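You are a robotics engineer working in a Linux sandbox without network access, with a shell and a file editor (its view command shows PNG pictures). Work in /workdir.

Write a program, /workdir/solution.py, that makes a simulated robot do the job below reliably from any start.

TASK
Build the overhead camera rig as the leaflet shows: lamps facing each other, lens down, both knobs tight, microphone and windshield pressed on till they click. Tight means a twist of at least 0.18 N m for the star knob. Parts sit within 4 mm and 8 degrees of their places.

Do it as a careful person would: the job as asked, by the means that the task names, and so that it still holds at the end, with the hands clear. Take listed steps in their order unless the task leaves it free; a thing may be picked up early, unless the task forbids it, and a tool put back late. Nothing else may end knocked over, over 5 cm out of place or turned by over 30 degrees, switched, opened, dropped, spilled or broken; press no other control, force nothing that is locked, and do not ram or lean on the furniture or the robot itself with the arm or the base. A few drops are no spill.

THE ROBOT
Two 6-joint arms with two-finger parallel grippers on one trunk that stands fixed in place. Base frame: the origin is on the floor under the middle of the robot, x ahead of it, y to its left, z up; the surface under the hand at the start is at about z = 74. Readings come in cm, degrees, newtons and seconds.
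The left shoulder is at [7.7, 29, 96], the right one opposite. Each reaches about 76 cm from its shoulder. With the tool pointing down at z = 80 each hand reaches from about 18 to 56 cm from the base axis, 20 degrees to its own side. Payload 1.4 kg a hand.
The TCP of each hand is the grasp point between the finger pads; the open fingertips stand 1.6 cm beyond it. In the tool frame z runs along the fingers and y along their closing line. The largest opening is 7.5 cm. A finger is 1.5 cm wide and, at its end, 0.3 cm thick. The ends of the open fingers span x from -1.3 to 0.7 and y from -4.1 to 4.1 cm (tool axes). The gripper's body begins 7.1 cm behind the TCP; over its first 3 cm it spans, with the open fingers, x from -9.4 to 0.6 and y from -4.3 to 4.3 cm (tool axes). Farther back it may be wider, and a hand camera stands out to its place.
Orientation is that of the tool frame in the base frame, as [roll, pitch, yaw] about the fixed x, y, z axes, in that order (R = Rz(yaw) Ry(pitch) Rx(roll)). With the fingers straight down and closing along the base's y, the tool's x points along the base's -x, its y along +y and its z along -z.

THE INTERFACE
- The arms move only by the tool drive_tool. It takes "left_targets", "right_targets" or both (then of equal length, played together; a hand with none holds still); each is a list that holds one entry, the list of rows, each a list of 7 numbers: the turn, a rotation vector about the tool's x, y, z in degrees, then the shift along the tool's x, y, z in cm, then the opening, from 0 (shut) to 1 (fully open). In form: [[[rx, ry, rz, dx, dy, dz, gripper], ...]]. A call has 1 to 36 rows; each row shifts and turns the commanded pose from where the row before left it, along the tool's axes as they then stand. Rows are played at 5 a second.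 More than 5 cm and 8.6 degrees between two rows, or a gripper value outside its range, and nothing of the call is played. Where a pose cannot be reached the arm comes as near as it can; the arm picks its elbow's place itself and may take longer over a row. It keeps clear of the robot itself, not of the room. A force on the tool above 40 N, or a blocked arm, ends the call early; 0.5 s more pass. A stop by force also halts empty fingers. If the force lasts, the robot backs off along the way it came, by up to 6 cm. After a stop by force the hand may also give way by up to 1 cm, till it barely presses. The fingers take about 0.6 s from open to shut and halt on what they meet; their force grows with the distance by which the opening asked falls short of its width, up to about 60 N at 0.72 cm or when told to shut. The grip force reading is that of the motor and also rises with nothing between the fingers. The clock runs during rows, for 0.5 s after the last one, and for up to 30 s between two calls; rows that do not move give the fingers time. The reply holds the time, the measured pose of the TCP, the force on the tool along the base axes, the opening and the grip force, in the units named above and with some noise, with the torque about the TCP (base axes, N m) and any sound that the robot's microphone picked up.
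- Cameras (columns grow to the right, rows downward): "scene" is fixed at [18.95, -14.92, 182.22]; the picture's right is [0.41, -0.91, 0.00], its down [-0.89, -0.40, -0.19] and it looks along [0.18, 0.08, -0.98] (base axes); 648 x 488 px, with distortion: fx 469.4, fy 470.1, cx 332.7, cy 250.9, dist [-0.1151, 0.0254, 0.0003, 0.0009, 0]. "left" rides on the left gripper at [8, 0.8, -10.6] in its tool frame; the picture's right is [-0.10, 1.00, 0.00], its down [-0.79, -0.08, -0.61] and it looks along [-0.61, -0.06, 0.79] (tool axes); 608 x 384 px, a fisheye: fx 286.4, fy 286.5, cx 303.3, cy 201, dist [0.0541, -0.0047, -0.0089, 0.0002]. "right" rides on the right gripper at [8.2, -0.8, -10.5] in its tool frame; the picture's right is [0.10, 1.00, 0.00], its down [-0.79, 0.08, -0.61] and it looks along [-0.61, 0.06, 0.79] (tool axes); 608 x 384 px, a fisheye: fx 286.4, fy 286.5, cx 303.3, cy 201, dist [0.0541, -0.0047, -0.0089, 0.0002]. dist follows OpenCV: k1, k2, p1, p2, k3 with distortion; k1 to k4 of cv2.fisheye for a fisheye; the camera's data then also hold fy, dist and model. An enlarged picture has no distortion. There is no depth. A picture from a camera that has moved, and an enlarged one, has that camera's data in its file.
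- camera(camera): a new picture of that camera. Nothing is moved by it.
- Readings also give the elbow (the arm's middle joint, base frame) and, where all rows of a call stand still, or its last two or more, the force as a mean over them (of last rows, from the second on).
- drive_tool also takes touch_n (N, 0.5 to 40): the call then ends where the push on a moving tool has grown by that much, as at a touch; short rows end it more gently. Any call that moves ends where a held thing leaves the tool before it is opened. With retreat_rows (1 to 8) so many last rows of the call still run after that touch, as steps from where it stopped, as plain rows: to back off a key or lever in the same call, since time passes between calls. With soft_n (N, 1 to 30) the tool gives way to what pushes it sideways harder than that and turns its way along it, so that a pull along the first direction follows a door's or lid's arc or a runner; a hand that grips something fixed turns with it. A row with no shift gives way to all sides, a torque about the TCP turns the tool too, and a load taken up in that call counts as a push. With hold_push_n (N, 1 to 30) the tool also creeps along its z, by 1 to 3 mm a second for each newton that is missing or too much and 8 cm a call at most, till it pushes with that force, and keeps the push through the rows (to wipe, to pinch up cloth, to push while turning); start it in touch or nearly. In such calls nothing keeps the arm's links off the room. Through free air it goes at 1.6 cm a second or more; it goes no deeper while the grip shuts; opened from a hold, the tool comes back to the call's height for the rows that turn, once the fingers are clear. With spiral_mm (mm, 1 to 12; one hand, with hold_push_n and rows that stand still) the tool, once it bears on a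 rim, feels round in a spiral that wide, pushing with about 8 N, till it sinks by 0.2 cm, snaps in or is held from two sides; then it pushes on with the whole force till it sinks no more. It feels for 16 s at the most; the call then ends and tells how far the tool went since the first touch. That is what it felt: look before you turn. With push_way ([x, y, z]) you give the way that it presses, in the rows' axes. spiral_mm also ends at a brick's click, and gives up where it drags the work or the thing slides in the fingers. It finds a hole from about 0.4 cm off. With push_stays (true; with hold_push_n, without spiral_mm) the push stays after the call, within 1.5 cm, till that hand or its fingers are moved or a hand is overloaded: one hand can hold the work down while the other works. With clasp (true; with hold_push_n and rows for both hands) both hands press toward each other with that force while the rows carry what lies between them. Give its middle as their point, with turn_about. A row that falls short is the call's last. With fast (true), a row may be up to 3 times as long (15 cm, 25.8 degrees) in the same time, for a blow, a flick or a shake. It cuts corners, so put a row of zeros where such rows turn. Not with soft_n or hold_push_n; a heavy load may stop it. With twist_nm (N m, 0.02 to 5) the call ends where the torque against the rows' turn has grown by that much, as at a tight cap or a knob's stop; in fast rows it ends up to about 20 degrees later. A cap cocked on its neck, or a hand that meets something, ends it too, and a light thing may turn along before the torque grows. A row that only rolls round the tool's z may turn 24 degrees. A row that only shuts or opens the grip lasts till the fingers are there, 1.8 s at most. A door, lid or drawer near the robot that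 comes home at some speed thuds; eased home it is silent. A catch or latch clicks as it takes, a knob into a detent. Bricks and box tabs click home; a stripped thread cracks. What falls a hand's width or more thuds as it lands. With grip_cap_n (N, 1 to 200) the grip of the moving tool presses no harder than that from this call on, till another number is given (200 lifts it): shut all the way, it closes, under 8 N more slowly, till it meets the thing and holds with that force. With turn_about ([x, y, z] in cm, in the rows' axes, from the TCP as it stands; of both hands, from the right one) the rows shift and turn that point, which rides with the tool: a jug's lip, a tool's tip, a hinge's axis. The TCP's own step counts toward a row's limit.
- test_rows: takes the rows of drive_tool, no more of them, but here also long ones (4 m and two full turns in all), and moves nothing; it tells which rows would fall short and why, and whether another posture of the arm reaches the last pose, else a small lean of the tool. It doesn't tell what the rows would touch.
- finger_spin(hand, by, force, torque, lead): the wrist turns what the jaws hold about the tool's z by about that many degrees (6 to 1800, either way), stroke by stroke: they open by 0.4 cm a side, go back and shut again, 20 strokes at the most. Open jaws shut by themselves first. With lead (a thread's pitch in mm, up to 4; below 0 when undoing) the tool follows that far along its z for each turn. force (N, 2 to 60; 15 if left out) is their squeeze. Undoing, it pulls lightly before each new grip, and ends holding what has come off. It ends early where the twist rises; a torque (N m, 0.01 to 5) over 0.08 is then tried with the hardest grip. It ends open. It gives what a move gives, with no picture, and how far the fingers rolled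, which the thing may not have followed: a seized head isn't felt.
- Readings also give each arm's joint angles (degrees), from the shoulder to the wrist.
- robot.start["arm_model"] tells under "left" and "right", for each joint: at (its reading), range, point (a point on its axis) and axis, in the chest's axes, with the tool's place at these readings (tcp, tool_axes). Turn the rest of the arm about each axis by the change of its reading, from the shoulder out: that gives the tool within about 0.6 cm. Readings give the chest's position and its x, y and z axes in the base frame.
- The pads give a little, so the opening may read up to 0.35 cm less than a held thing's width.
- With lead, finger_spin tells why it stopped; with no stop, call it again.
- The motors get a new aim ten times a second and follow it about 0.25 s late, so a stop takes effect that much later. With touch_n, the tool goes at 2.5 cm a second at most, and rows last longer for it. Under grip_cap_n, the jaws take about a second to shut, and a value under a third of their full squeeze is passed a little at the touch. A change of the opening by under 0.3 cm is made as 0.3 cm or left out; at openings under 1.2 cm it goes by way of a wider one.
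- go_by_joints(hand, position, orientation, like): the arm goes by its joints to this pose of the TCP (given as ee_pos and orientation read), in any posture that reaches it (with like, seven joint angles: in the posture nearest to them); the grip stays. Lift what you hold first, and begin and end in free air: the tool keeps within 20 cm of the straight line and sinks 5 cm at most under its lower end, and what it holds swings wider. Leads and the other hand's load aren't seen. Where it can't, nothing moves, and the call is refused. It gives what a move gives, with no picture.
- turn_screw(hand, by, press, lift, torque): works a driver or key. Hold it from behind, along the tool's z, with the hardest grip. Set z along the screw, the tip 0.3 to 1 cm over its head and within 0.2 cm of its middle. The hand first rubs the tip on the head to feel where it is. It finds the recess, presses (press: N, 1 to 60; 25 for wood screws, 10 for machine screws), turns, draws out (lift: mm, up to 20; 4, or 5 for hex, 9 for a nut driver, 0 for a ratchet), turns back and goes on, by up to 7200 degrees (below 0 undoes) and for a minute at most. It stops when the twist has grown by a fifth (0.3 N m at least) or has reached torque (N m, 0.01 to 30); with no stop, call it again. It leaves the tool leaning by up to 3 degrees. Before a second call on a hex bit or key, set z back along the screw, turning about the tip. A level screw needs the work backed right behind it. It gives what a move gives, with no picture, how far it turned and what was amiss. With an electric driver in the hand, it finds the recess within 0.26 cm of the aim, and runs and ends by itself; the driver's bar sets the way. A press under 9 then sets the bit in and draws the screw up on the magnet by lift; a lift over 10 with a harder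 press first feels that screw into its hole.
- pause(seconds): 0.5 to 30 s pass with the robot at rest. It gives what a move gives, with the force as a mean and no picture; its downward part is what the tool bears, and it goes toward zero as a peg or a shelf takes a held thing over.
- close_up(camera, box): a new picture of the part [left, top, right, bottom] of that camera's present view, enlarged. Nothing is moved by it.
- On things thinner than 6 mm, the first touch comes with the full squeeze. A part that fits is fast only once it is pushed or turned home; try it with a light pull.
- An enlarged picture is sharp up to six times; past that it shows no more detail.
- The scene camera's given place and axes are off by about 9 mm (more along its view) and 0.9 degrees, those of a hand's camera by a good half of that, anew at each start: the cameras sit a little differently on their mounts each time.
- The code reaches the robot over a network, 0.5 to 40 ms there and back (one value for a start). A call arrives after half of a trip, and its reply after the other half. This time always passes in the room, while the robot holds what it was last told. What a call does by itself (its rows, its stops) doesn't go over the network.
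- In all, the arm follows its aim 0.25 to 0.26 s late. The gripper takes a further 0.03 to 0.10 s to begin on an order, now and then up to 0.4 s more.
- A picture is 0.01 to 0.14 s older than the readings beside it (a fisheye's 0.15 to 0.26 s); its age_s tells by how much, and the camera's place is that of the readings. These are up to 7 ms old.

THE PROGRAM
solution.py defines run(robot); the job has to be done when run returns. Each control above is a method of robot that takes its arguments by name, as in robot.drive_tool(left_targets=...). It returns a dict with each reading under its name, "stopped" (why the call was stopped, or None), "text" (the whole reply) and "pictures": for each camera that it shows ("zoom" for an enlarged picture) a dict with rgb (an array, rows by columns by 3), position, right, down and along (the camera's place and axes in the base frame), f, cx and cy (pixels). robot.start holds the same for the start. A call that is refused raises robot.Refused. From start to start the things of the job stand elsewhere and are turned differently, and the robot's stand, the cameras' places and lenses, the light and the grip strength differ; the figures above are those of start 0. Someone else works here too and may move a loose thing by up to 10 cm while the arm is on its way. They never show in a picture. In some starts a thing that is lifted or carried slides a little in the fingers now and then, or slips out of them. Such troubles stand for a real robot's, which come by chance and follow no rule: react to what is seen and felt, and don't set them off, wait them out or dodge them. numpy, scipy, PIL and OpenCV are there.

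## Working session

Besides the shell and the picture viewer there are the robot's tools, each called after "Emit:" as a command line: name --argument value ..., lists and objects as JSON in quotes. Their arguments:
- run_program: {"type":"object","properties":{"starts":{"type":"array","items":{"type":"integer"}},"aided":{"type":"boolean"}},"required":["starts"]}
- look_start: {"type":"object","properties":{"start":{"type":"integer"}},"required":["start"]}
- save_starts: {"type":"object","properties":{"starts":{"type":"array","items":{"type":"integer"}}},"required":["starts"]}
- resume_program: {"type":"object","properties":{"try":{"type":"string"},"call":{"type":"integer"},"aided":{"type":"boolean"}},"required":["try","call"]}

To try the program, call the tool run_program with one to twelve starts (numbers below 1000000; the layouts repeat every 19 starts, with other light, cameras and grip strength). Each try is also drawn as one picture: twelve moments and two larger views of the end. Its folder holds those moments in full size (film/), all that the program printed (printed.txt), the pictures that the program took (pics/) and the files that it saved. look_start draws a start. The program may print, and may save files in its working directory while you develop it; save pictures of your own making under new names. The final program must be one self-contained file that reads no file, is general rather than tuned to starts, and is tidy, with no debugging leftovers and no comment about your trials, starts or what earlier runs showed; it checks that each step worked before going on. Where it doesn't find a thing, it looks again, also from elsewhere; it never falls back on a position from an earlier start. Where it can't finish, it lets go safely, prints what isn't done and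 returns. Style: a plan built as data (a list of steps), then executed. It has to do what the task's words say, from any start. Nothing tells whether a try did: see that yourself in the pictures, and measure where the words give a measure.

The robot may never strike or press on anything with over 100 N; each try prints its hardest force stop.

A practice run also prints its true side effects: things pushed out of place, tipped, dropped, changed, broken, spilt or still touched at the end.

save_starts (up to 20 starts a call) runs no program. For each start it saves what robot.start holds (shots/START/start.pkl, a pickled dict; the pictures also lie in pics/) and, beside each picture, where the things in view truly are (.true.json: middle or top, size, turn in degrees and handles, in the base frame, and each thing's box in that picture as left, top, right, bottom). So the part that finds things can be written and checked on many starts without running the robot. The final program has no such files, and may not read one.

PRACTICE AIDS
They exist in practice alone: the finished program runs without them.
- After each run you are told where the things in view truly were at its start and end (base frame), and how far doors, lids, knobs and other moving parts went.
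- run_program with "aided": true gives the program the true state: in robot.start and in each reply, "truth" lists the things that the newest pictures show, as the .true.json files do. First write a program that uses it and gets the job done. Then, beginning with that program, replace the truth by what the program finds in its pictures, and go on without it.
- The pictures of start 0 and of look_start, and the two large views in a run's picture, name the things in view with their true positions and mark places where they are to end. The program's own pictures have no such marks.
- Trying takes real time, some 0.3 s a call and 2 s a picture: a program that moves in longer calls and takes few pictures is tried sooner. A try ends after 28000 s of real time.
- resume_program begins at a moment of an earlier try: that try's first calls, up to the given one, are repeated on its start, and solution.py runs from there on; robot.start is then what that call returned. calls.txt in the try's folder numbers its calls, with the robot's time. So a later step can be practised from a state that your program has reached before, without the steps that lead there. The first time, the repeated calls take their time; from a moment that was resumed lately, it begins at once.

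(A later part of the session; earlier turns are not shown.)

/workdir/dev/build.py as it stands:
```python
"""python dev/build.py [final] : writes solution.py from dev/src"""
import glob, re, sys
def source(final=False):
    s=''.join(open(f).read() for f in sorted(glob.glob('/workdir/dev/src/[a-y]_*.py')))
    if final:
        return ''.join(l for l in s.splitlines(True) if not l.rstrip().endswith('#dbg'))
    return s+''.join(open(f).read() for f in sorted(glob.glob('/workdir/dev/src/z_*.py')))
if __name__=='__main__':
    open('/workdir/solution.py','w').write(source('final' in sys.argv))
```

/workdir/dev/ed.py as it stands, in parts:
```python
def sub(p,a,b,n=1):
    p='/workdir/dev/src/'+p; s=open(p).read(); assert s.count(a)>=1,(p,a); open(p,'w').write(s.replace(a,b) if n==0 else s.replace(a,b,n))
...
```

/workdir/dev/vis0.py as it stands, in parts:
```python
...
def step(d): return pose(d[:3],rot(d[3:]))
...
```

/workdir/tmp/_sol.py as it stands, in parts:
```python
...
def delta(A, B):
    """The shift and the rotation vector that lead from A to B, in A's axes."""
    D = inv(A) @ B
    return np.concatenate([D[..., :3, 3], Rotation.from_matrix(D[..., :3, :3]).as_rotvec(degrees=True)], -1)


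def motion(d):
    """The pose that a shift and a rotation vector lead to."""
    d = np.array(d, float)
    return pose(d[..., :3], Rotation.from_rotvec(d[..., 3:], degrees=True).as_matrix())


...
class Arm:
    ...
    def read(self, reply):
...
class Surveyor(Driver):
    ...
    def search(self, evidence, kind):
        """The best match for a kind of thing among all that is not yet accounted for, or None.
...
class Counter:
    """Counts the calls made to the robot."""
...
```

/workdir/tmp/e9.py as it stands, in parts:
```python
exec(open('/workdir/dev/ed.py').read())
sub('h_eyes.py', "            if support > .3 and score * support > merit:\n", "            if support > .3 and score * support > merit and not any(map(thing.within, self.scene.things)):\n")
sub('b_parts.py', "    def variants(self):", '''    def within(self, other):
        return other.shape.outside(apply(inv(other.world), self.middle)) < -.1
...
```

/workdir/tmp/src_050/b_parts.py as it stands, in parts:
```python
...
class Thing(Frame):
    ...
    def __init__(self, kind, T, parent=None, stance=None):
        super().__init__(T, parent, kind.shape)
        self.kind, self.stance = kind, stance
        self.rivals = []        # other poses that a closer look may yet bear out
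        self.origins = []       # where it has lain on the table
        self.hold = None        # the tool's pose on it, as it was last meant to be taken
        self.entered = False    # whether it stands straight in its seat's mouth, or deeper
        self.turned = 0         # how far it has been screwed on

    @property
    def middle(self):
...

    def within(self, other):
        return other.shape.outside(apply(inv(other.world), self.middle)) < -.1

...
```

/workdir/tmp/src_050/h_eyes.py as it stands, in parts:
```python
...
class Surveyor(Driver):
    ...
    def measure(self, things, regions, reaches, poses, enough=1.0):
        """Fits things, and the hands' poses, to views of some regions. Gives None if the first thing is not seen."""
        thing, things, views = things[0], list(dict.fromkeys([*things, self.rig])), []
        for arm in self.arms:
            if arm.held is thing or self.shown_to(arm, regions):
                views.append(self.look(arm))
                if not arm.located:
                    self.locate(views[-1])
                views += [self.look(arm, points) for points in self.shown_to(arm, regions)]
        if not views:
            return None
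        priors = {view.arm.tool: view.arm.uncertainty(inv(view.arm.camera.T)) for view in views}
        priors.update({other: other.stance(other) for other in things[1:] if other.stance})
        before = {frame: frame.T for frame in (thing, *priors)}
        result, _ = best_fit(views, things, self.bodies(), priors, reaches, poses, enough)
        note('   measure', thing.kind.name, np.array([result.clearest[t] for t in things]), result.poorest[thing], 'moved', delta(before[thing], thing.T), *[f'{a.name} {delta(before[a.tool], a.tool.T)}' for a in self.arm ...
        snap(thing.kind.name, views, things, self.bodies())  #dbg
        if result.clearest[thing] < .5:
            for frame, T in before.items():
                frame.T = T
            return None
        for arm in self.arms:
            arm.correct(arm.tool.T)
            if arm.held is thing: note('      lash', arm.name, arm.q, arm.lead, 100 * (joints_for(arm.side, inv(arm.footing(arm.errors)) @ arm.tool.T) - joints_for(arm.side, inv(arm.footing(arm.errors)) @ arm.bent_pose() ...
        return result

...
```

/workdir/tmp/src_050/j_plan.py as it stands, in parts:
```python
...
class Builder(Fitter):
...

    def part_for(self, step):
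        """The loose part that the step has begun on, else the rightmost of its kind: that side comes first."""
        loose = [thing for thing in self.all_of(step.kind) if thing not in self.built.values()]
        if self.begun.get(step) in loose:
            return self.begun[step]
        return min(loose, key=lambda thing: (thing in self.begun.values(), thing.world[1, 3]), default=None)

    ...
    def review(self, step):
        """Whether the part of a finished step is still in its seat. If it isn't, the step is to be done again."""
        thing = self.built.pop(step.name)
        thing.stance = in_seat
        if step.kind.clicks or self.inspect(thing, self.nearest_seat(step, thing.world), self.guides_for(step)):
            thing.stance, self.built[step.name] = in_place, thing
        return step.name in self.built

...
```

View /workdir/tmp/ov.png

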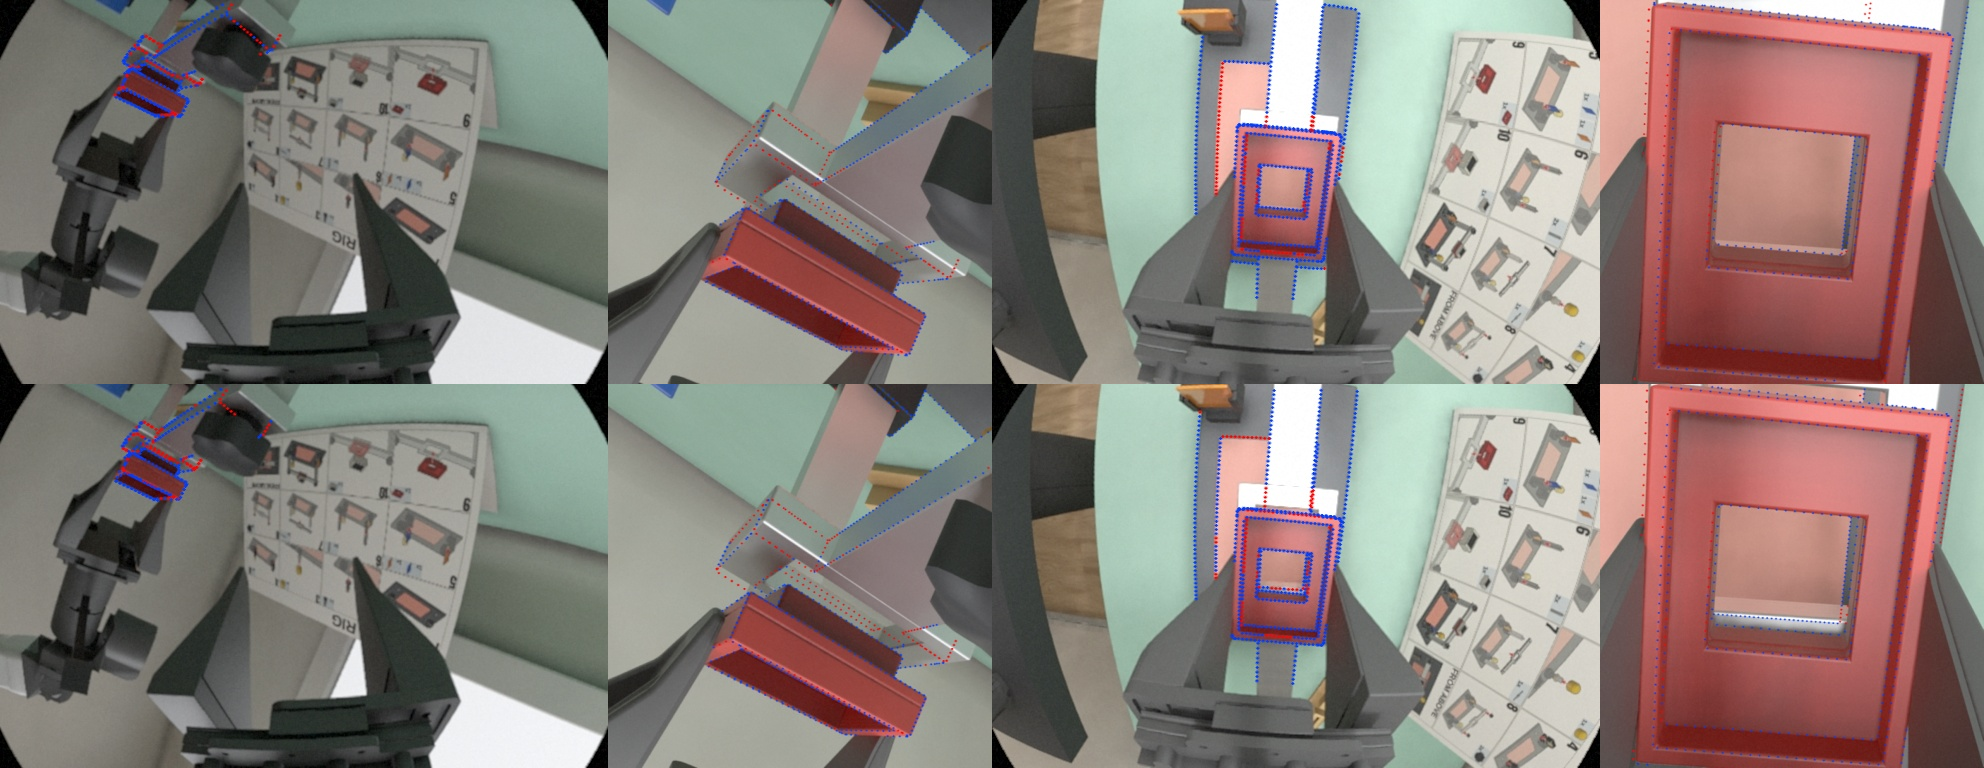

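```bash
cd /workdir && export OMP_NUM_THREADS=1 && grep -n -B3 -A8 "twins = " dev/src/e_find.py; python - <<'E'
exec(open('/workdir/dev/ed.py').read())
sub('b_parts.py','''        self.turned = 0         # how far it has been screwed on
''','''        self.turned = 0         # how far it has been screwed on
        self.home = None        # its pose when it was built in
''')
sub('b_parts.py','''    def within(self, other):
''','''    def tether(self):
        """Draws a built-in part back to within its play, so that errors of sight can't add up."""
        play = np.array([.12, .12, .1, 1, 1, 1.5])
        self.T = self.home @ motion(delta(self.home, self.T).clip(-play, play))

    def within(self, other):
''')
sub('h_eyes.py','''        if not views:
            return None
        priors = {view''','''        if not views:
            return None
        for other in things[1:]:
            if other.stance is in_place:
                other.tether()
        priors = {view''')
sub('j_plan.py','''            thing.stance, self.built[step.name] = in_place, thing
''','''            self.tick_off(step, thing)
''')
sub('j_plan.py','''        thing.stance, self.built[step.name] = in_place, thing
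''','''        self.tick_off(step, thing)
''')
sub('j_plan.py','''    def part_for(self, step):
''','''    def tick_off(self, step, thing):
        thing.stance, thing.home, self.built[step.name] = in_place, thing.T, thing

    def part_for(self, step):
''')
E
python dev/build.py; head -12 dev/refind.py; timeout 550 python tmp/rep2011.py 2>&1 | sed -E 's/ +/ /g' | cut -c1-200
```

```text
176-    trials.sort(key=lambda each: -each[0])
177-    support, result, ends = trials[0]
178-    if thing.parent is None and support > .3:
179:        twins = [trials[0]] + [trial(ends[thing] @ twin) for twin in thing.kind.twins]
180-        if twins[1:]: note('      twin', thing.kind.name, ends[thing][:2, 3], ends[thing][2, :3], np.array([support, twins[1][0], result.balance[thing], *[t[1].balance[thing] / result.balance[thing] for t in twins[1:]]]), level=3)  #dbg
181-        _, result, ends = max(twins, key=lambda each: each[1].balance[thing] * (1 + .03 * (each[2] is ends)))
182-    for frame, T in ends.items():
183-        frame.T = T
184-    return result, [ends[thing] for other, _, ends in trials[1:] if other > .7 * support]
"""python dev/refind.py RUN:CALL ... : repeats the search of a later survey"""
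exec(open('/workdir/dev/lib.py').read())
DEBUG['level']=0
def num(p): return int(p.split('_')[-1][:-4])
FOREIGN={}
def refind(run,call,verbose=False):
    cps=sorted(glob.glob(f'/workdir/runs/{run}/cp_*.pkl'),key=num)
    b=restore([p for p in cps if num(p)<call][-1])[0]
    if run not in FOREIGN:
        b0=restore(cps[0])[0]; ev=Evidence(got(run,'survey',0),b0.rig,np.False_)
        for t in b0.scene.things: ev.take(t)
        FOREIGN[run]=ndimage.binary_dilation(ev.clutter()[0]>0,iterations=2)
right 4.81 [48.92 -5.34 90.59]
923 0.76 off [-0.47 0.02 3.61 -1.56 -0.91 -0.68] bar [ 0.23 -0.01 -0.01 0.56 0.12 -0.17] corr [-0.02 -0.07 0.07] [ 0.09 0.17 -0.07]
928 0.72 off [ 0.3 -0.01 1.57 -1.31 -1.17 -0.62] bar [-0.12 0.05 -0.04 0.62 0. -0.2 ] corr [ 0.04 -0.12 0.13] [ 0.06 0.22 -0.05]
933 0.75 off [ 0.79 0.02 1.25 -1.01 -1.54 -0.63] bar [-0.11 0.06 -0.07 0.49 -0.18 -0.25] corr [ 0.05 -0.11 0.19] [ 0.08 0.24 -0.01]
938 0.75 off [ 0.81 0.05 1.5 -1.14 -1.46 -0.82] bar [-0.07 0.08 -0.09 0.4 -0.37 -0.33] corr [ 0.05 -0.11 0.17] [0.08 0.27 0.05]
964 0.83 off [ 1.62 0.16 1.68 -1.4 -2.3 -1.07] bar [-0.35 0.04 -0.09 0.06 -0.4 -0.44] corr [-0.06 -0.08 0.18] [0.07 0.26 0.15]
969 0.79 off [ 1.08 0.19 1.2 -1.61 -1.6 -1.37] bar [-0. -0. -0.11 0.11 -0.82 -0.68] corr [-0.13 -0.03 0.09] [0.09 0.2 0.07]
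974 0.86 off [ 1.87 -0.03 1.16 -1.21 -3.2 -1.13] bar [-0.31 0.04 -0.08 -0.01 -0.38 -0.51] corr [-0.1 -0.04 0.14] [0.04 0.22 0.12]
1001 0.87 off [ 1.74 0.22 1.85 0.22 -2.75 -1.16] bar [-0.39 0.17 -0.07 -0.29 0.46 -0.28] corr [-0.2 0.11 0.11] [ 0.23 -0.09 -0.02]
1007 0.83 off [ 1.71 0.17 1.84 -0.36 -2.4 -1.11] bar [-0.3 0.08 -0.06 -0.2 -0.05 -0.43] corr [-0.3 0.03 0.06] [-0.01 0.12 0.19]
1012 0.83 off [ 0.87 0.11 1.35 -0.83 -2.35 -0.72] bar [ 0.05 0.07 -0.1 -0.06 -0.56 -0.65] corr [-0.24 0. 0.1 ] [0. 0.11 0.16]
1017 0.86 off [ 1.6 -0.04 1.11 -1.1 -4.06 -1.25] bar [-0.24 0.07 -0.09 -0.17 -0.19 -0.53] corr [-0.24 -0.04 0.13] [0. 0.14 0.2 ]
1045 0.86 off [ 1.56 -0.28 3.01 -1.11 -2.54 -1.1 ] bar [-0.25 0.01 -0.08 -0.12 -0.08 -0.51] corr [-0.35 -0.07 0.08] [0.05 0.06 0.21]
1050 0.86 off [ 1.92 0.03 1.85 -1.12 -2.41 -0.81] bar [-0.23 0.04 -0.08 -0.05 -0.02 -0.55] corr [-0.19 -0.11 0.1 ] [0.02 0.05 0.28]
1055 0.84 off [ 2.23 0.07 1.15 -0.54 -2.72 -1.02] bar [-0.21 0.09 -0.1 -0.13 -0.07 -0.48] corr [-0.16 -0.1 0.07] [-0. 0.09 0.24]
1060 0.84 off [ 2.56 0.08 1.34 -0.54 -3.16 -1.18] bar [-0.2 0.09 -0.11 -0.14 -0.15 -0.55] corr [-0.18 -0.13 0.1 ] [-0.01 0.12 0.25]
1083 0.83 off [ 2.94 0.06 1.83 -0.54 -5.1 -1.25] bar [-0.22 0.05 -0.11 -0.15 -0.17 -0.38] corr [-0.21 -0.1 0.12] [0.01 0.13 0.24]
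1088 0.85 off [ 3.25 0.08 1.43 -0.77 -3.49 -1.32] bar [-0.22 0.05 -0.12 -0.11 -0.17 -0.35] corr [-0.18 -0.1 0.12] [0.02 0.13 0.26]
1095 0.85 off [ 3.6 0.07 1.75 -0.5 -3.77 -1.42] bar [-0.27 0.05 -0.11 -0.09 -0.14 -0.36] corr [-0.17 -0.1 0.1 ] [0.02 0.16 0.22]
1122 0.91 off [ 4.02 0.14 1.85 -0.3 -4.18 -1.49] bar [-0.31 0.08 -0.07 -0.06 0.44 -0.28] corr [-0.19 -0.01 0.12] [ 0.29 -0.12 -0.06]
1127 0.89 off [ 4.13 0.11 1.85 -0.65 -4.14 -1.55] bar [-0.44 0.05 -0.05 -0.37 -0.44 -0.34] corr [-0.13 -0.05 0.07] [ 0.19 -0.13 0.02]
1133 0.87 off [ 4.28 0.02 1.47 -0.26 -3.62 -0.57] bar [-0.37 0.04 -0.06 -0.4 -0.51 -0.65] corr [ 0. -0.1 0.15] [ 0.17 -0.13 0.1 ]
1139 0.89 off [ 4.59 0.07 1.6 -0.16 -3.48 -1.02] bar [-0.24 0.04 -0.08 -0.47 -0.55 -0.54] corr [-0.04 -0.08 0.12] [ 0.13 -0.2 0.11]
1144 0.82 off [ 4.74 0.12 1.6 0.36 -3.68 -1.12] bar [-0.38 0.1 -0.06 -0.19 0.28 -0.34] corr [-0.11 0.01 0.17] [ 0.12 0.1 -0.01]
```

```bash
cd /workdir && python - <<'E'
import re,glob,numpy as np,collections
C=collections.Counter()
for f in sorted(glob.glob('runs/0[45]*/log.txt')):
    L=open(f).read().split('\n')
    for i,l in enumerate(L[:-1]):
        t=re.search(r'\[(\d+) .*twin (.*?) \[(.*?)\] \[(.*?)\] \[(.*?)\]',l)
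        if not t or 'measure' in L[i+1]: continue
        v=np.array(t[5].split(),float)
        if len(v)<4: continue
        b=v[2]*v[3:]
        flip=b.max()>1.03*v[2]
        C[t[2],'all']+=1
        if flip and max(v[:2])>.55 and len(v)==4:
            C[t[2],'flip']+=1
            if v[1]<v[0]-.025:
                C[t[2],'disagree']+=1
                if int(t[1])<70: print(f[5:-8],t[1],t[2],t[3],t[4],v)
print(C)
E
```

```text
050_start407 59 star knob 36.58 21.94 -0.52  0.05  0.85 [ 0.65  0.58 78.6   1.12]
050_start407 59 star knob 36.58 21.94 -0.52  0.05  0.85 [ 0.65  0.58 78.6   1.12]
Counter({('star knob', 'all'): 956, ('lamp', 'all'): 531, ('post', 'all'): 32, ('star knob', 'flip'): 21, ('lamp', 'flip'): 12, ('lamp', 'disagree'): 5, ('star knob', 'disagree'): 5})
```

```bash
cd /workdir && export OMP_NUM_THREADS=1 && python - <<'E'
exec(open('/workdir/dev/ed.py').read())
sub('e_find.py','''        _, result, ends = max(twins, key=lambda''','''        twins = [each for each in twins if each[0] > result.support[thing] - .02]
        _, result, ends = max(twins, key=lambda''')
E
python dev/build.py; rm -f tmp/s[0-9]*_cradle.jpg; python -c "print([s%19 for s in range(2016,2028)])"
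```

```text
[2, 3, 4, 5, 6, 7, 8, 9, 10, 11, 12, 13]
```

Emit:
run_program --starts '[2016,2017,2018,2019,2020,2021,2022,2023,2024]'

```text
start 2016: the program ran to its end; ended at 1491 s after 1097 calls; force stops 0; side effects: none; picture: runs/053_start2016/film.png
truly, at the start (base frame, cm): square post middle [65.5, 6.1, 83.0], turned -103.0 degrees; video lamp middle [35.7, 9.7, 78.0], turned 73.0 degrees; orange filter middle [58.4, -50.2, 77.5], turned -59.0 degrees; square post middle [64.0, -0.3, 83.0], turned -103.0 degrees; video lamp middle [46.1, -61.4, 78.0], turned 79.0 degrees; blue filter middle [55.0, -44.6, 77.5], turned -59.0 degrees; cross bar middle [32.8, -22.0, 74.5], turned 87.0 degrees; camera cradle middle [35.1, -59.1, 75.2], turned 109.0 degrees; little camera middle [36.7, 21.1, 75.9], turned -10.0 degrees; star knob middle [62.5, 13.9, 75.0], turned 118.0 degrees; star knob middle [41.3, 0.7, 75.0], turned 154.0 degrees; microphone middle [37.5, -44.2, 75.1], turned -113.0 degrees; windshield middle [45.8, -53.0, 75.5], turned 123.0 degrees; rig base middle [46.5, -21.0, 76.7], turned -90.0 degrees; filter block middle [56.8, -47.3, 75.1], turned -59.0 degrees; white candle middle [53.0, 35.8, 78.7], turned -90.0 degrees
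truly, at the end (base frame, cm): square post middle [48.3, -8.0, 84.0], turned 179.0 degrees; video lamp middle [40.9, -9.0, 79.6], turned 0.0 degrees; orange filter middle [40.9, -9.8, 82.6], turned 0.0 degrees; square post middle [48.3, -34.0, 84.0], turned 178.0 degrees; video lamp middle [40.9, -33.0, 79.6], turned -180.0 degrees; blue filter middle [40.9, -32.2, 82.6], turned 0.0 degrees; cross bar middle [48.3, -21.0, 91.1], turned -90.0 degrees; camera cradle middle [48.3, -21.0, 91.8], turned 91.0 degrees; little camera middle [48.3, -21.0, 92.9], turned -89.0 degrees; star knob middle [48.3, -8.0, 92.6], turned 86.0 degrees; star knob middle [48.3, -33.9, 92.6], turned 100.0 degrees; microphone middle [53.1, -28.0, 78.6], turned -141.0 degrees; windshield middle [53.1, -28.0, 81.3], turned 113.0 degrees; white candle middle [53.0, 35.8, 78.7], turned -90.0 degrees; red candle middle [53.0, 39.4, 78.7], turned -90.0 degrees; cork candle holder middle [35.0, 51.5, 75.4], turned -90.0 degrees
The rig is built.

start 2017: the program ran to its end; ended at 1724 s after 1247 calls; force stops 0; side effects: none; picture: runs/053_start2017/film.png
truly, at the start (base frame, cm): square post middle [60.2, 26.3, 83.0], turned -111.0 degrees; video lamp middle [40.0, 25.1, 78.0], turned -140.0 degrees; orange filter middle [56.5, -29.3, 77.5], turned -72.0 degrees; square post middle [57.9, 20.2, 83.0], turned -111.0 degrees; video lamp middle [35.8, -33.3, 78.0], turned 31.0 degrees; blue filter middle [54.5, -23.0, 77.5], turned -72.0 degrees; cross bar middle [30.7, -3.3, 74.5], turned -88.0 degrees; camera cradle middle [38.9, -25.7, 75.2], turned -169.0 degrees; little camera middle [54.9, 36.0, 75.9], turned 44.0 degrees; star knob middle [30.2,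 28.4, 75.0], turned -80.0 degrees; star knob middle [47.1, 26.9, 75.0], turned -112.0 degrees; microphone middle [59.5, -10.8, 75.1], turned 148.0 degrees; windshield middle [56.6, -39.6, 75.5], turned -92.0 degrees; rig base middle [46.5, -1.0, 76.7], turned -90.0 degrees; post block middle [59.1, 23.3, 75.4], turned -111.0 degrees; filter block middle [55.7, -26.1, 75.1], turned -72.0 degrees
truly, at the end (base frame, cm): square post middle [48.3, 12.0, 84.0], turned -92.0 degrees; video lamp middle [40.9, 11.0, 79.6], turned 0.0 degrees; orange filter middle [40.9, 10.2, 82.6], turned 0.0 degrees; square post middle [48.3, -14.0, 84.0], turned 178.0 degrees; video lamp middle [40.9, -13.0, 79.6], turned -179.0 degrees; blue filter middle [40.9, -12.2, 82.6], turned -178.0 degrees; cross bar middle [48.3, -1.0, 91.1], turned -90.0 degrees; camera cradle middle [48.2, -1.0, 91.8], turned 90.0 degrees; little camera middle [48.2, -1.0, 92.9], turned 89.0 degrees; star knob middle [48.3, 12.0, 92.6], turned -166.0 degrees; star knob middle [48.3, -14.0, 92.6], turned 38.0 degrees; microphone middle [53.1, -8.0, 78.6], turned 136.0 degrees; windshield middle [53.1, -8.0, 81.3], turned -137.0 degrees; filter block middle [55.2, -26.2, 75.1], turned -72.0 degrees; white candle middle [53.0, 55.8, 78.7], turned -90.0 degrees; post block middle [58.4, 22.9, 75.4], turned -111.0 degrees
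right knob: the hand has met something
right knob: the star knob cannot be put there as it is held
left knob: the hand has met something
The rig is built.

start 2018: the program ran to its end; ended at 1310 s after 935 calls; force stops 0; side effects: none; picture: runs/053_start2018/film.png
truly, at the start (base frame, cm): square post middle [41.7, 22.3, 83.0], turned -94.0 degrees; video lamp middle [56.6, 3.5, 78.0], turned 111.0 degrees; orange filter middle [38.7, -35.3, 77.5], turned -86.0 degrees; square post middle [41.2, 15.7, 83.0], turned -94.0 degrees; video lamp middle [23.4, -33.5, 78.0], turned 137.0 degrees; blue filter middle [38.3, -28.7, 77.5], turned -86.0 degrees; cross bar middle [27.2, 10.4, 74.5], turned 88.0 degrees; camera cradle middle [56.4, -35.0, 75.2], turned -20.0 degrees; little camera middle [53.1, 20.7, 75.9], turned -87.0 degrees; star knob middle [24.7, 35.8, 75.0], turned -148.0 degrees; star knob middle [54.8, 11.1, 75.0], turned 33.0 degrees; microphone middle [43.0, -46.2, 75.1], turned -18.0 degrees; windshield middle [38.7, -52.9, 75.5], turned 2.0 degrees; post block middle [41.4, 19.0, 75.4], turned -94.0 degrees; rig base middle [41.5, -6.0, 76.7], turned -90.0 degrees; filter block middle [38.6, -32.0, 75.1], turned -86.0 degrees
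truly, at the end (base frame, cm): square post middle [43.3, 7.0, 84.0], turned -91.0 degrees; video lamp middle [35.9, 6.0, 79.6], turned 0.0 degrees; orange filter middle [35.9, 5.2, 82.6], turned 0.0 degrees; square post middle [43.3, -19.0, 84.0], turned -92.0 degrees; video lamp middle [35.9, -18.0, 79.6], turned -180.0 degrees; blue filter middle [35.9, -17.2, 82.6], turned 1.0 degrees; cross bar middle [43.3, -6.0, 91.1], turned 90.0 degrees; camera cradle middle [43.3, -6.0, 91.8], turned 89.0 degrees; little camera middle [43.3, -6.1, 92.9], turned -91.0 degrees; star knob middle [43.3, 7.0, 92.6], turned -154.0 degrees; star knob middle [43.3, -19.0, 92.6], turned -124.0 degrees; microphone middle [48.1, -13.0, 78.6], turned -118.0 degrees; windshield middle [48.1, -13.0, 81.3], turned -111.0 degrees; filter block middle [39.0, -31.9, 75.1], turned -86.0 degrees; post block middle [41.3, 18.8, 75.4], turned -93.0 degrees; white candle middle [48.0, 50.8, 78.7], turned -90.0 degrees
orange filter: the orange filter is no longer where it was
The rig is built.

start 2019: the program ran to its end; ended at 1468 s after 1039 calls; force stops 0; side effects: none; picture: runs/053_start2019/film.png
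truly, at the start (base frame, cm): square post middle [45.6, 36.6, 83.0], turned -72.0 degrees; video lamp middle [35.3, 37.8, 78.0], turned 88.0 degrees; orange filter middle [49.1, -26.3, 77.5], turned -119.0 degrees; square post middle [47.6, 30.4, 83.0], turned -72.0 degrees; video lamp middle [47.6, -34.4, 78.0], turned -146.0 degrees; blue filter middle [52.3, -20.6, 77.5], turned -119.0 degrees; cross bar middle [25.9, -7.6, 74.5], turned -86.0 degrees; camera cradle middle [27.4, -34.0, 75.2], turned 123.0 degrees; little camera middle [32.3, 27.7, 75.9], turned -84.0 degrees; star knob middle [32.7, 51.6, 75.0], turned -44.0 degrees; star knob middle [54.8, -7.2, 75.0], turned 73.0 degrees; microphone middle [60.7, -1.6, 75.1], turned -88.0 degrees; windshield middle [54.3, -13.2, 75.5], turned -10.0 degrees; post block middle [46.6, 33.5, 75.4], turned -72.0 degrees; filter block middle [50.8, -23.5, 75.1], turned -119.0 degrees; white candle middle [48.0, 60.8, 78.7], turned -90.0 degrees
truly, at the end (base frame, cm): square post middle [43.3, 17.0, 84.0], turned -92.0 degrees; video lamp middle [35.9, 16.0, 79.6], turned -1.0 degrees; orange filter middle [35.8, 15.2, 82.6], turned 180.0 degrees; square post middle [43.3, -9.0, 84.0], turned 178.0 degrees; video lamp middle [35.9, -8.0, 79.6], turned -179.0 degrees; blue filter middle [35.9, -7.2, 82.6], turned -180.0 degrees; cross bar middle [43.3, 3.9, 91.1], turned -90.0 degrees; camera cradle middle [43.2, 4.0, 91.8], turned 89.0 degrees; little camera middle [43.2, 4.0, 92.9], turned -91.0 degrees; star knob middle [43.3, 17.0, 92.6], turned -44.0 degrees; star knob middle [43.3, -9.0, 92.6], turned 27.0 degrees; microphone middle [48.1, -3.0, 78.6], turned 46.0 degrees; windshield middle [48.1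, -3.0, 81.3], turned -127.0 degrees; post block middle [46.4, 33.5, 75.4], turned -73.0 degrees; filter block middle [50.7, -23.5, 75.1], turned -119.0 degrees; white candle middle [48.0, 60.8, 78.7], turned -90.0 degrees
microphone: the arm was stopped: stopped in row 17 (right hand): the held thing left the tool; the commanded pose is now the measured one
camera: the camera is no longer where it was
The rig is built.

start 2020: the program ran to its end; ended at 1515 s after 1069 calls; force stops 0; side effects: none; picture: runs/053_start2020/film.png
truly, at the start (base frame, cm): square post middle [54.9, 15.1, 83.0], turned -106.0 degrees; video lamp middle [33.7, 6.9, 78.0], turned 51.0 degrees; orange filter middle [53.2, -44.1, 77.5], turned -98.0 degrees; square post middle [53.2, 8.8, 83.0], turned -106.0 degrees; video lamp middle [34.1, -37.3, 78.0], turned -128.0 degrees; blue filter middle [54.2, -37.6, 77.5], turned -98.0 degrees; cross bar middle [32.7, -16.8, 74.5], turned -86.0 degrees; camera cradle middle [34.3, -49.3, 75.2], turned 127.0 degrees; little camera middle [41.3, 28.1, 75.9], turned -75.0 degrees; star knob middle [31.0, 14.5, 75.0], turned 35.0 degrees; star knob middle [40.5, 5.5, 75.0], turned -168.0 degrees; microphone middle [52.5, -55.0, 75.1], turned 34.0 degrees; windshield middle [43.0, -36.6, 75.5], turned -96.0 degrees; rig base middle [46.5, -16.0, 76.7], turned -90.0 degrees; post block middle [54.1, 11.9, 75.4], turned -106.0 degrees; filter block middle [53.8, -40.9, 75.1], turned -98.0 degrees
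truly, at the end (base frame, cm): square post middle [48.3, -3.0, 84.0], turned -92.0 degrees; video lamp middle [40.9, -4.0, 79.6], turned 0.0 degrees; orange filter middle [40.9, -4.8, 82.6], turned 0.0 degrees; square post middle [48.3, -29.0, 84.0], turned 178.0 degrees; video lamp middle [40.9, -28.0, 79.6], turned 180.0 degrees; blue filter middle [40.9, -27.2, 82.6], turned 180.0 degrees; cross bar middle [48.3, -15.9, 91.1], turned 90.0 degrees; camera cradle middle [48.2, -15.9, 91.8], turned 90.0 degrees; little camera middle [48.2, -15.9, 92.9], turned -90.0 degrees; star knob middle [48.3, -3.0, 92.6], turned -36.0 degrees; star knob middle [48.3, -29.0, 92.6], turned 148.0 degrees; microphone middle [53.1, -23.0, 78.6], turned 111.0 degrees; windshield middle [53.1, -23.0, 81.3], turned -130.0 degrees; white candle middle [53.0, 40.8, 78.7], turned -90.0 degrees; red candle middle [53.0, 44.4, 78.7], turned -90.0 degrees; red candle middle [53.0, 48.0, 78.7], turned -90.0 degrees
cross bar: the cross bar is no longer where it was
camera: the arm was stopped: stopped in row 4 (right hand): the held thing left the tool; the commanded pose is now the measured one
The rig is built.

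start 2021: the program ran to its end; ended at 1317 s after 912 calls; force stops 0; side effects: none; picture: runs/053_start2021/film.png
truly, at the start (base frame, cm): square post middle [51.3, 17.9, 83.0], turned -99.0 degrees; video lamp middle [39.0, 20.7, 78.0], turned -152.0 degrees; orange filter middle [50.0, -38.9, 77.5], turned -90.0 degrees; square post middle [50.3, 11.4, 83.0], turned -99.0 degrees; video lamp middle [59.1, -14.4, 78.0], turned -99.0 degrees; blue filter middle [49.9, -32.3, 77.5], turned -90.0 degrees; cross bar middle [25.5, -9.8, 74.5], turned -100.0 degrees; camera cradle middle [25.1, -34.8, 75.2], turned 122.0 degrees; little camera middle [27.7, 29.0, 75.9], turned -168.0 degrees; star knob middle [50.2, 26.4, 75.0], turned -58.0 degrees; star knob middle [59.8, 3.6, 75.0], turned -135.0 degrees; microphone middle [33.9, -34.0, 75.1], turned -167.0 degrees; windshield middle [35.7, -43.3, 75.5], turned 105.0 degrees; rig base middle [41.5, -11.0, 76.7], turned -90.0 degrees; post block middle [50.8, 14.6, 75.4], turned -99.0 degrees; filter block middle [50.1, -35.6, 75.1], turned -90.0 degrees
truly, at the end (base frame, cm): square post middle [43.3, 2.0, 84.0], turned -91.0 degrees; video lamp middle [35.9, 1.0, 79.6], turned 0.0 degrees; orange filter middle [35.9, 0.2, 82.6], turned 0.0 degrees; square post middle [43.3, -24.0, 84.0], turned -91.0 degrees; video lamp middle [35.9, -23.0, 79.6], turned -180.0 degrees; blue filter middle [35.9, -22.2, 82.6], turned -180.0 degrees; cross bar middle [43.2, -11.0, 91.1], turned 90.0 degrees; camera cradle middle [43.3, -11.0, 91.8], turned 90.0 degrees; little camera middle [43.3, -10.9, 92.9], turned 91.0 degrees; star knob middle [43.3, 2.0, 92.6], turned -37.0 degrees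; star knob middle [43.3, -24.0, 92.6], turned 120.0 degrees; microphone middle [48.1, -18.0, 78.6], turned 140.0 degrees; windshield middle [48.1, -18.0, 81.3], turned 132.0 degrees; white candle middle [48.0, 45.8, 78.7], turned -90.0 degrees; red candle middle [48.0, 49.4, 78.7], turned -90.0 degrees; filter block middle [50.0, -35.6, 75.1], turned -89.0 degrees
The rig is built.

start 2022: the program ran to its end; ended at 1394 s after 980 calls; force stops 0; side effects: none; picture: runs/053_start2022/film.png
truly, at the start (base frame, cm): square post middle [48.2, 22.4, 83.0], turned -80.0 degrees; video lamp middle [34.0, 10.4, 78.0], turned 3.0 degrees; orange filter middle [49.3, -42.8, 77.5], turned -97.0 degrees; square post middle [49.3, 15.9, 83.0], turned -80.0 degrees; video lamp middle [56.8, -36.2, 78.0], turned -74.0 degrees; blue filter middle [50.1, -36.2, 77.5], turned -97.0 degrees; cross bar middle [30.7, -13.9, 74.5], turned 86.0 degrees; camera cradle middle [40.7, -34.7, 75.2], turned -133.0 degrees; little camera middle [73.0, 16.9, 75.9], turned 51.0 degrees; star knob middle [34.6, 36.2, 75.0], turned -85.0 degrees; star knob middle [38.1, 20.8, 75.0], turned 3.0 degrees; microphone middle [59.7, -15.8, 75.1], turned -113.0 degrees; windshield middle [41.1, -49.2, 75.5], turned 62.0 degrees; rig base middle [46.5, -11.0, 76.7], turned -90.0 degrees; post block middle [48.8, 19.2, 75.4], turned -80.0 degrees; filter block middle [49.8, -39.5, 75.1], turned -97.0 degrees
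truly, at the end (base frame, cm): square post middle [48.3, 2.0, 84.0], turned -91.0 degrees; video lamp middle [40.9, 1.0, 79.6], turned 0.0 degrees; orange filter middle [40.9, 0.2, 82.6], turned 0.0 degrees; square post middle [48.3, -24.0, 84.0], turned -1.0 degrees; video lamp middle [40.9, -23.0, 79.6], turned -179.0 degrees; blue filter middle [40.9, -22.2, 82.6], turned 2.0 degrees; cross bar middle [48.2, -11.0, 91.1], turned -90.0 degrees; camera cradle middle [48.3, -11.0, 91.8], turned -89.0 degrees; little camera middle [48.3, -10.9, 92.9], turned 91.0 degrees; star knob middle [48.3, 2.0, 92.6], turned 142.0 degrees; star knob middle [48.3, -24.0, 92.6], turned -107.0 degrees; microphone middle [53.1, -18.0, 78.6], turned 123.0 degrees; windshield middle [53.1, -18.0, 81.3], turned 128.0 degrees; filter block middle [49.9, -39.5, 75.1], turned -97.0 degrees; white candle middle [53.0, 45.8, 78.7], turned -90.0 degrees; post block middle [48.3, 18.8, 75.4], turned -81.0 degrees
cross bar: the arm was stopped: stopped in row 6 (right hand): the held thing left the tool; the commanded pose is now the measured one
The rig is built.

start 2023: the program ran to its end; ended at 1308 s after 961 calls; force stops 2, the hardest at 40 N; side effects: none; picture: runs/053_start2023/film.png
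truly, at the start (base frame, cm): square post middle [45.4, 33.5, 83.0], turned -97.0 degrees; video lamp middle [37.1, 42.4, 78.0], turned 86.0 degrees; orange filter middle [39.7, -28.7, 77.5], turned -124.0 degrees; square post middle [44.5, 26.9, 83.0], turned -97.0 degrees; video lamp middle [61.6, 0.1, 78.0], turned -11.0 degrees; blue filter middle [43.3, -23.2, 77.5], turned -124.0 degrees; cross bar middle [30.1, 15.7, 74.5], turned -89.0 degrees; camera cradle middle [30.6, -40.4, 75.2], turned -142.0 degrees; little camera middle [53.6, 29.1, 75.9], turned 81.0 degrees; star knob middle [62.2, 10.6, 75.0], turned 121.0 degrees; star knob middle [31.3, 35.1, 75.0], turned 8.0 degrees; microphone middle [30.8, -24.8, 75.1], turned 142.0 degrees; windshield middle [61.9, -8.8, 75.5], turned 176.0 degrees; post block middle [45.0, 30.2, 75.4], turned -97.0 degrees; filter block middle [41.6, -26.0, 75.1], turned -124.0 degrees; white candle middle [53.0, 55.8, 78.7], turned -90.0 degrees
truly, at the end (base frame, cm): square post middle [48.3, 12.0, 84.0], turned -91.0 degrees; video lamp middle [40.9, 11.0, 79.6], turned -1.0 degrees; orange filter middle [40.9, 10.2, 82.7], turned 180.0 degrees; square post middle [48.3, -14.0, 84.0], turned 88.0 degrees; video lamp middle [40.9, -13.0, 79.6], turned -179.0 degrees; blue filter middle [40.9, -12.2, 82.6], turned -179.0 degrees; cross bar middle [48.3, -1.0, 91.1], turned -90.0 degrees; camera cradle middle [48.3, -1.0, 91.8], turned -90.0 degrees; little camera middle [48.2, -1.0, 92.9], turned 89.0 degrees; star knob middle [48.3, -14.0, 92.6], turned -48.0 degrees; star knob middle [48.3, 12.0, 92.6], turned 26.0 degrees; microphone middle [53.1, -8.0, 78.6], turned -121.0 degrees; windshield middle [53.1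, -8.0, 81.3], turned -77.0 degrees; filter block middle [41.5, -26.1, 75.1], turned -121.0 degrees; post block middle [44.9, 30.2, 75.4], turned -97.0 degrees; white candle middle [53.0, 55.8, 78.7], turned -90.0 degrees
The rig is built.

start 2024: the program ran to its end; ended at 1324 s after 948 calls; force stops 0; side effects: none; picture: runs/053_start2024/film.png
truly, at the start (base frame, cm): square post middle [52.2, 23.6, 83.0], turned -102.0 degrees; video lamp middle [34.8, 33.6, 78.0], turned -102.0 degrees; orange filter middle [53.3, -40.6, 77.5], turned -84.0 degrees; square post middle [50.9, 17.1, 83.0], turned -102.0 degrees; video lamp middle [41.1, -38.0, 78.0], turned -169.0 degrees; blue filter middle [52.6, -34.0, 77.5], turned -84.0 degrees; cross bar middle [29.1, -20.9, 74.5], turned -90.0 degrees; camera cradle middle [41.4, -47.9, 75.2], turned -163.0 degrees; little camera middle [29.9, 21.6, 75.9], turned 156.0 degrees; star knob middle [31.9, 2.4, 75.0], turned 177.0 degrees; star knob middle [38.4, 13.4, 75.0], turned -111.0 degrees; microphone middle [62.0, -42.4, 75.1], turned 160.0 degrees; windshield middle [34.3, -39.8, 75.5], turned 173.0 degrees; rig base middle [46.5, -11.0, 76.7], turned -90.0 degrees; post block middle [51.6, 20.3, 75.4], turned -102.0 degrees; filter block middle [53.1, -37.3, 75.1], turned -84.0 degrees
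truly, at the end (base frame, cm): square post middle [48.3, 2.0, 84.0], turned -92.0 degrees; video lamp middle [40.9, 1.0, 79.6], turned 0.0 degrees; orange filter middle [40.9, 0.2, 82.6], turned 0.0 degrees; square post middle [48.3, -24.0, 84.0], turned -92.0 degrees; video lamp middle [40.9, -23.0, 79.6], turned -180.0 degrees; blue filter middle [40.9, -22.2, 82.6], turned 0.0 degrees; cross bar middle [48.3, -10.9, 91.1], turned 90.0 degrees; camera cradle middle [48.3, -10.9, 91.8], turned 90.0 degrees; little camera middle [48.4, -10.8, 92.9], turned 90.0 degrees; star knob middle [48.3, -24.0, 92.6], turned 56.0 degrees; star knob middle [48.3, 2.0, 92.6], turned -163.0 degrees; microphone middle [53.1, -18.0, 78.6], turned -108.0 degrees; windshield middle [53.1, -18.0, 81.3], turned -115.0 degrees; white candle middle [53.0, 45.8, 78.7], turned -90.0 degrees; red candle middle [53.0, 49.4, 78.7], turned -90.0 degrees; filter block middle [52.8, -37.3, 75.1], turned -85.0 degrees
The rig is built.
```

```bash
cd /workdir; grep -n -B12 -A8 "force on the tool\|stopped" runs/053_start2023/log.txt | grep -v "lash\|trials\|checkpoint" | sed -E 's/ +/ /g' | cut -c1-170 | head -44
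```

```text
123-[135 156s] settle [ 0.38 -0.57 -2.69] 0.11 [-2.2 -0.3 0.9]
124-[136 158s] settle [-1.62 0.2 -1.5 ] 0.48 [-2.1 0.2 0.5]
125-[137 159s] at [ 0.24 -0.1 1.16 0.3 -0.8 0.37] [1. 0.3 0.6]
126-[141 159s] measure windshield [0.76 0.85 0.85] 0.67 moved [ 0.03 0.05 -0.02 1.01 -0.8 -0.82] left [ 0.01 0.07 -0.07 0.03 -0.04 -0. ] right [ 0.22 0.04 0.02 0.26 0.03 
128-[142 161s] sink 1.0 [ 0.03 0.16 0.62 0.46 -0.23 0.01] [-0.8 -1.3 2.6]
129-[143 162s] sink 1.0 [ 0. 0.16 0.58 0.47 0.11 -0.02] [-1.5 -0.1 4.3]
130-[144 163s] sink 3.4 [ 0.06 0.26 0.52 0.45 0.42 -0.01] [0.6 0.1 6.2]
131-[145 164s] sink 6.76 [-0.15 0.34 0.67 0.76 0.68 0.19] [ 4.1 -1.4 9.1]
132-[146 166s] sink 11.46 [-0.22 0.38 0.73 0.79 1.04 -0.13] [ 3.5 -0.8 12.4]
133-[147 168s] sink 18.05 [-0.28 0.47 0.91 1.06 1.59 -0.41] [-0.4 1.6 18.7]
134-[148 170s] sink 27.27 [-0.47 0.49 1.08 1.2 2.37 -0.33] [ 2.1 1.9 26. ]
135:[149 171s] >> stopped in row 4 (right hand): the arm was blocked; the commanded pose is now the measured one
136-[149 171s] sink 30 [-0.1 0.06 0.56 -0.53 1.57 -1.08] [-3.3 0.3 2.1]
137-[153 171s] measure windshield [0.76 0.85 0.85] 0.76 moved [ 0.02 0.08 -0.12 1.97 -1.69 -0.36] left [ 0.02 0.04 -0.01 0.09 0.02 -0.01] right [ 0.07 -0.03 -0.2 -0.35 0.
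139-[153 171s] sunk [ 0.02 0.08 0.63 1.69 0.19 -1.77] 0
140-[154 173s] sink 1.0 [ 0.14 0.31 0.07 1.35 -0.65 0.14] [-3.5 -0.4 5.2]
141-[155 174s] sink 3.4 [ 0.15 0.45 0.12 1.51 -0.34 0.4 ] [-2.2 0.4 7.8]
142-[156 176s] >> heard: snap
143-[156 176s] sink 6.76 [ 0.07 0.51 0.15 1.3 0.02 -0.12] [ 4.1 -0.8 11. ]
--
223-[243 292s] settle [ 0.63 -0.75 1.49] 0.24 [-0.5 -0.2 1.1]
224-[247 292s] measure lamp [0.9 0.92] 0.65 moved [ 0. -0.01 0.01 0.03 0.02 0.01] left [-0.16 -0.09 0.01 -0.1 0.07 0.21] right [ 0.01 0.01 0.03 0.01 -0.04 -0.05]
226-[247 292s] line up 0.9 [ 0.06 -0.1 2.1 -0.23 0.02 -0.08] [ 0.08 0.14 -0. -0.05 0.12 -0.2 ]
227-[248 294s] settle [0.39 0.74 0.44] 0.19 [-2.2 1.9 -0.5]
228-[252 294s] measure lamp [0.87 0.92] 0.7 moved [-0. -0. 0. 0.04 0.01 0.15] left [-0.04 -0.01 0.01 -0.13 0.08 0.09] right [-0.01 0.01 0.01 0.03 0.02 -0.03]
230-[252 294s] line up 0.6 [ 0.04 0.08 1.91 0.03 -0.06 -0.17] [-0.01 0.03 -0.01 -0.04 0.14 0.05]
231-[253 295s] settle [0.06 0.58 1.22] 0.29 [-0.2 -0.7 -0.3]
232-[254 296s] at [ 0.12 -0.05 0.56 0.09 -0.52 -0.02] [-2.6 2.7 -0.3]
233-[258 296s] measure lamp [0.87 0.88] 0.66 moved [ 0.01 0.02 -0.06 -0.4 -0.1 -0.12] left [-0.03 0.07 -0.12 -0.37 0.01 -0.03] right [-0.03 0. 0.02 0. 0.04 -0. ]
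235:[259 298s] >> stopped in row 3 (left hand): the force on the tool passed its limit at 40 N (the readings are from after the stop); the commanded pose is now the measu
236-[259 298s] sink 1.0 [-0.08 0.13 0.13 -0.12 -0.05 -0.21] [-0.2 0.5 0.4]
237-[263 298s] measure lamp [0.85 0.9 ] 0.71 moved [-0.01 -0.02 0.06 0.4 0.05 0.02] left [ 0.12 -0.06 0.2 0.36 0.09 -0.06] right [ 0.08 0.02 0.02 -0.08 0.03 -0.06]
239-[263 298s] sunk [ 0.01 -0.02 -0.01 0.19 -0.36 -0.12] 0
241-[269 301s] measure lamp [0.84 0.86] 0.71 moved [ 0.04 0.07 0.04 -0.75 0.29 0.34] left [ 0.04 0.04 -0.25 0.36 -0.08 0.07] right [ 0.02 0.05 -0.05 0.11 -0.08 0.03]
242-[269 301s] seated [ 0.05 0.05 0.03 -0.57 -0.07 0.21]
243-[269 301s] == blue filter
--
500-[577 598s] settle [-1.92 2.4 -1.6 ] 0.39 [-2.2 0.3 0.7]
501-[578 599s] settle [-0.27 0.89 2.15] 0.3 [ 3.4 -0.5 1.4]
502-[579 600s] settle [-0.03 0.41 -0.89] 0.27 [-1.8 0.2 -0.2]
503-[580 602s] shut 2.69 for 3.3
504-[581 603s] best pose 2.01
505-[582 609s] lookout right 357 0.94 1.0 34.17
506-[584 612s] locate left 0.9 [ 0.13 -0.05 -0.04 0.26 -0.12 0.07]
```

```bash
cd /workdir && grep -n -B16 "MISHAP" runs/053_start2017/log.txt | grep -v "lash\|trials\|checkpoint\|twin" | sed -E 's/ +/ /g' | cut -c1-170 | head -50
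```

```text
526-[584 628s] relax [ 46.93 51.88 44.6 39.08 85.06 -12.26] [ 0.2 2.3 -1.1 1.96 -0.69 -0.18] [-0.16 -0.56 0.74 -0.14 0.16 -0.27] [ 0.16 0.45 -0.59 0.01 -0.16 0.24] [0.03 
528-[589 629s] measure cross bar [0.85 0.71 0.82] 0.55 moved [-0.06 0.01 -0.02 0.27 0. -0.19] left [-0.09 0.02 0.18 0.23 0.02 0.02] right [-0.03 0.04 -0.03 0.05 0.03 -0.0
529-[589 629s] pull 1.94 [ -0.68 1.01 1.92 0.31 2.25 -45.28] [-2.5 3.6 -0.4]
530-[590 634s] settle [ 3.4 -3.78 1.37] 0.27 [-0.6 1.2 1. ]
531-[591 636s] settle [ 2.53 -3.51 0.88] 0.4 [-0.7 0.9 0.2]
532-[592 637s] blocked [ 4.95 -8.43 1.46] [ 5.3 -7.7 4. ]
533-[593 638s] at [-0.3 0.17 1.01 -0.32 0.09 0.09] [-2. 1.2 3.2]
534-[595 642s] relax [ 47.26 51.35 44.85 37.49 85.48 -11.58] [ 0.07 2.15 0.15 1.98 -0.41 -0.06] [-0. -0.85 1.35 -0.96 0.17 -0.05] [ 0.03 0.79 -1.39 0.93 -0.08 0.02] [-0.0
535-[596 643s] relax [ 47.25 50.5 46.2 36.53 85.65 -11.63] [ 0.03 0.79 -1.39 0.93 -0.08 0.02] [ 0. -0.24 0.36 -0.14 0.1 0. ] [ 0.01 0.27 -0.35 0.2 -0.04 0.02] [-0.01 0.04
537-[601 644s] measure cross bar [0.86 0.69 0.81] 0.6 moved [ 0.14 -0.02 0.16 -0.18 -0.34 -0.42] left [-0.17 0.08 -0.11 -0.25 -0.15 -0.06] right [-0.13 -0.03 -0.07 0.06 0
538-[601 644s] pull 1.66 [ -0.61 0.56 1.89 -0.67 -0.77 -44.07] [-1.5 1.8 -0.4]
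539-[602 649s] settle [ 6.49 -6.81 1.67] 0.77 [ 0.2 1.2 -0.1]
540-[603 650s] settle [ 6.05 -8.05 1.74] 0.67 [-2.1 1.7 1.6]
541-[604 652s] blocked [ 18.79 -23.12 9.68] [ 2.3 -3.5 2.2]
542:[604 652s] MISHAP the hand has met something
544-[607 656s] best pose inf
545-[607 656s] best pose inf
546:[607 656s] MISHAP the star knob cannot be put there as it is held
--
683-[842 1093s] narrow path 5 1.6
684-[843 1098s] lookout left 274 1.36 1.0 27.66
685-[845 1101s] locate left 0.86 [ 0.06 0.09 -0.29 -0.03 -0.11 0.09]
686-[847 1101s] locate right 0.0 [ 0. 0. 0. -0. -0. -0.]
687-[848 1101s] measure star knob [0.78 0.84 0.87 0.82] 0.78 moved [-0.08 -0. -0.35 0.25 -1.52 0.76] left [ 0.05 -0.02 0.09 -0.02 -0.13 0.04] right [-0.1 0.06 0.11 -0.07 
690-[849 1103s] settle [-0.73 1.8 2.13] 0.47 [-1.6 -1.6 -0.1]
691-[850 1104s] settle [-0.62 -0.74 0.09] 0.26 [-3.1 -2.4 -0.5]
692-[854 1104s] measure star knob [0.78 0.84 0.88 0.81] 0.78 moved [-0.01 0. -0.01 -0.17 0.3 -0.03] left [-0.01 0. 0.01 0.02 0.02 0. ] right [-0. 0.02 0.03 0.04 0.01 -0.1
694-[854 1104s] line up 0.9 [ 0.08 -0.04 1.74 -0.01 0. 0.26] [-0. -0.01 -0.03 -0.18 0.33 -0.28]
695-[855 1106s] settle [-0.85 0.37 5.75] 0.6 [ 0.9 0.7 -1. ]
696-[856 1107s] settle [ 0.76 -0.95 5.65] 0.54 [ 1.6 1. -0.8]
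697-[857 1108s] settle [-0.39 1.18 3.91] 0.44 [-0.4 0.2 -2.2]
698-[858 1109s] settle [ -1.58 -1.23 -13.34] 1.6 [2.1 0.1 0.3]
699:[858 1109s] MISHAP the hand has met something
```

```bash
cd /workdir && export OMP_NUM_THREADS=1 && python dev/build.py final && python dev/lint.py | grep -v "unused local"; diff tmp/final_a.py solution.py; cp solution.py tmp/final_b.py; rm -rf tmp/src_053; cp -r dev/src tmp/src_053; md5sum solution.py; python -c "print([s%19 for s in range(3000,3012)])"
```

```text
attrs never read set()
attrs never set {'STRAY', 'USUAL', 'PRIOR'}
lines 2546 >120: 0 >130: 0
430a431
>         self.home = None        # its pose when it was built in
448a450,454
>     def tether(self):
>         """Draws a built-in part back to within its play, so that errors of sight can't add up."""
>         play = np.array([.12, .12, .1, 1, 1, 1.5])
>         self.T = self.home @ motion(delta(self.home, self.T).clip(-play, play))
> 
1158a1165
>         twins = [each for each in twins if each[0] > result.support[thing] - .02]
1882a1890,1892
>         for other in things[1:]:
>             if other.stance is in_place:
>                 other.tether()
2161c2171
<         if gap < THREAD + .55:
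---
>         if caught := gap < THREAD + .2:
2163c2173
<         return gap < THREAD + .55
---
>         return caught
2336a2347,2349
>     def tick_off(self, step, thing):
>         thing.stance, thing.home, self.built[step.name] = in_place, thing.T, thing
> 
2428c2441
<             thing.stance, self.built[step.name] = in_place, thing
---
>             self.tick_off(step, thing)
2467c2480
<         thing.stance, self.built[step.name] = in_place, thing
---
>         self.tick_off(step, thing)
8e16fe92365914da294101d8d906c39e  solution.py
[17, 18, 0, 1, 2, 3, 4, 5, 6, 7, 8, 9]
```

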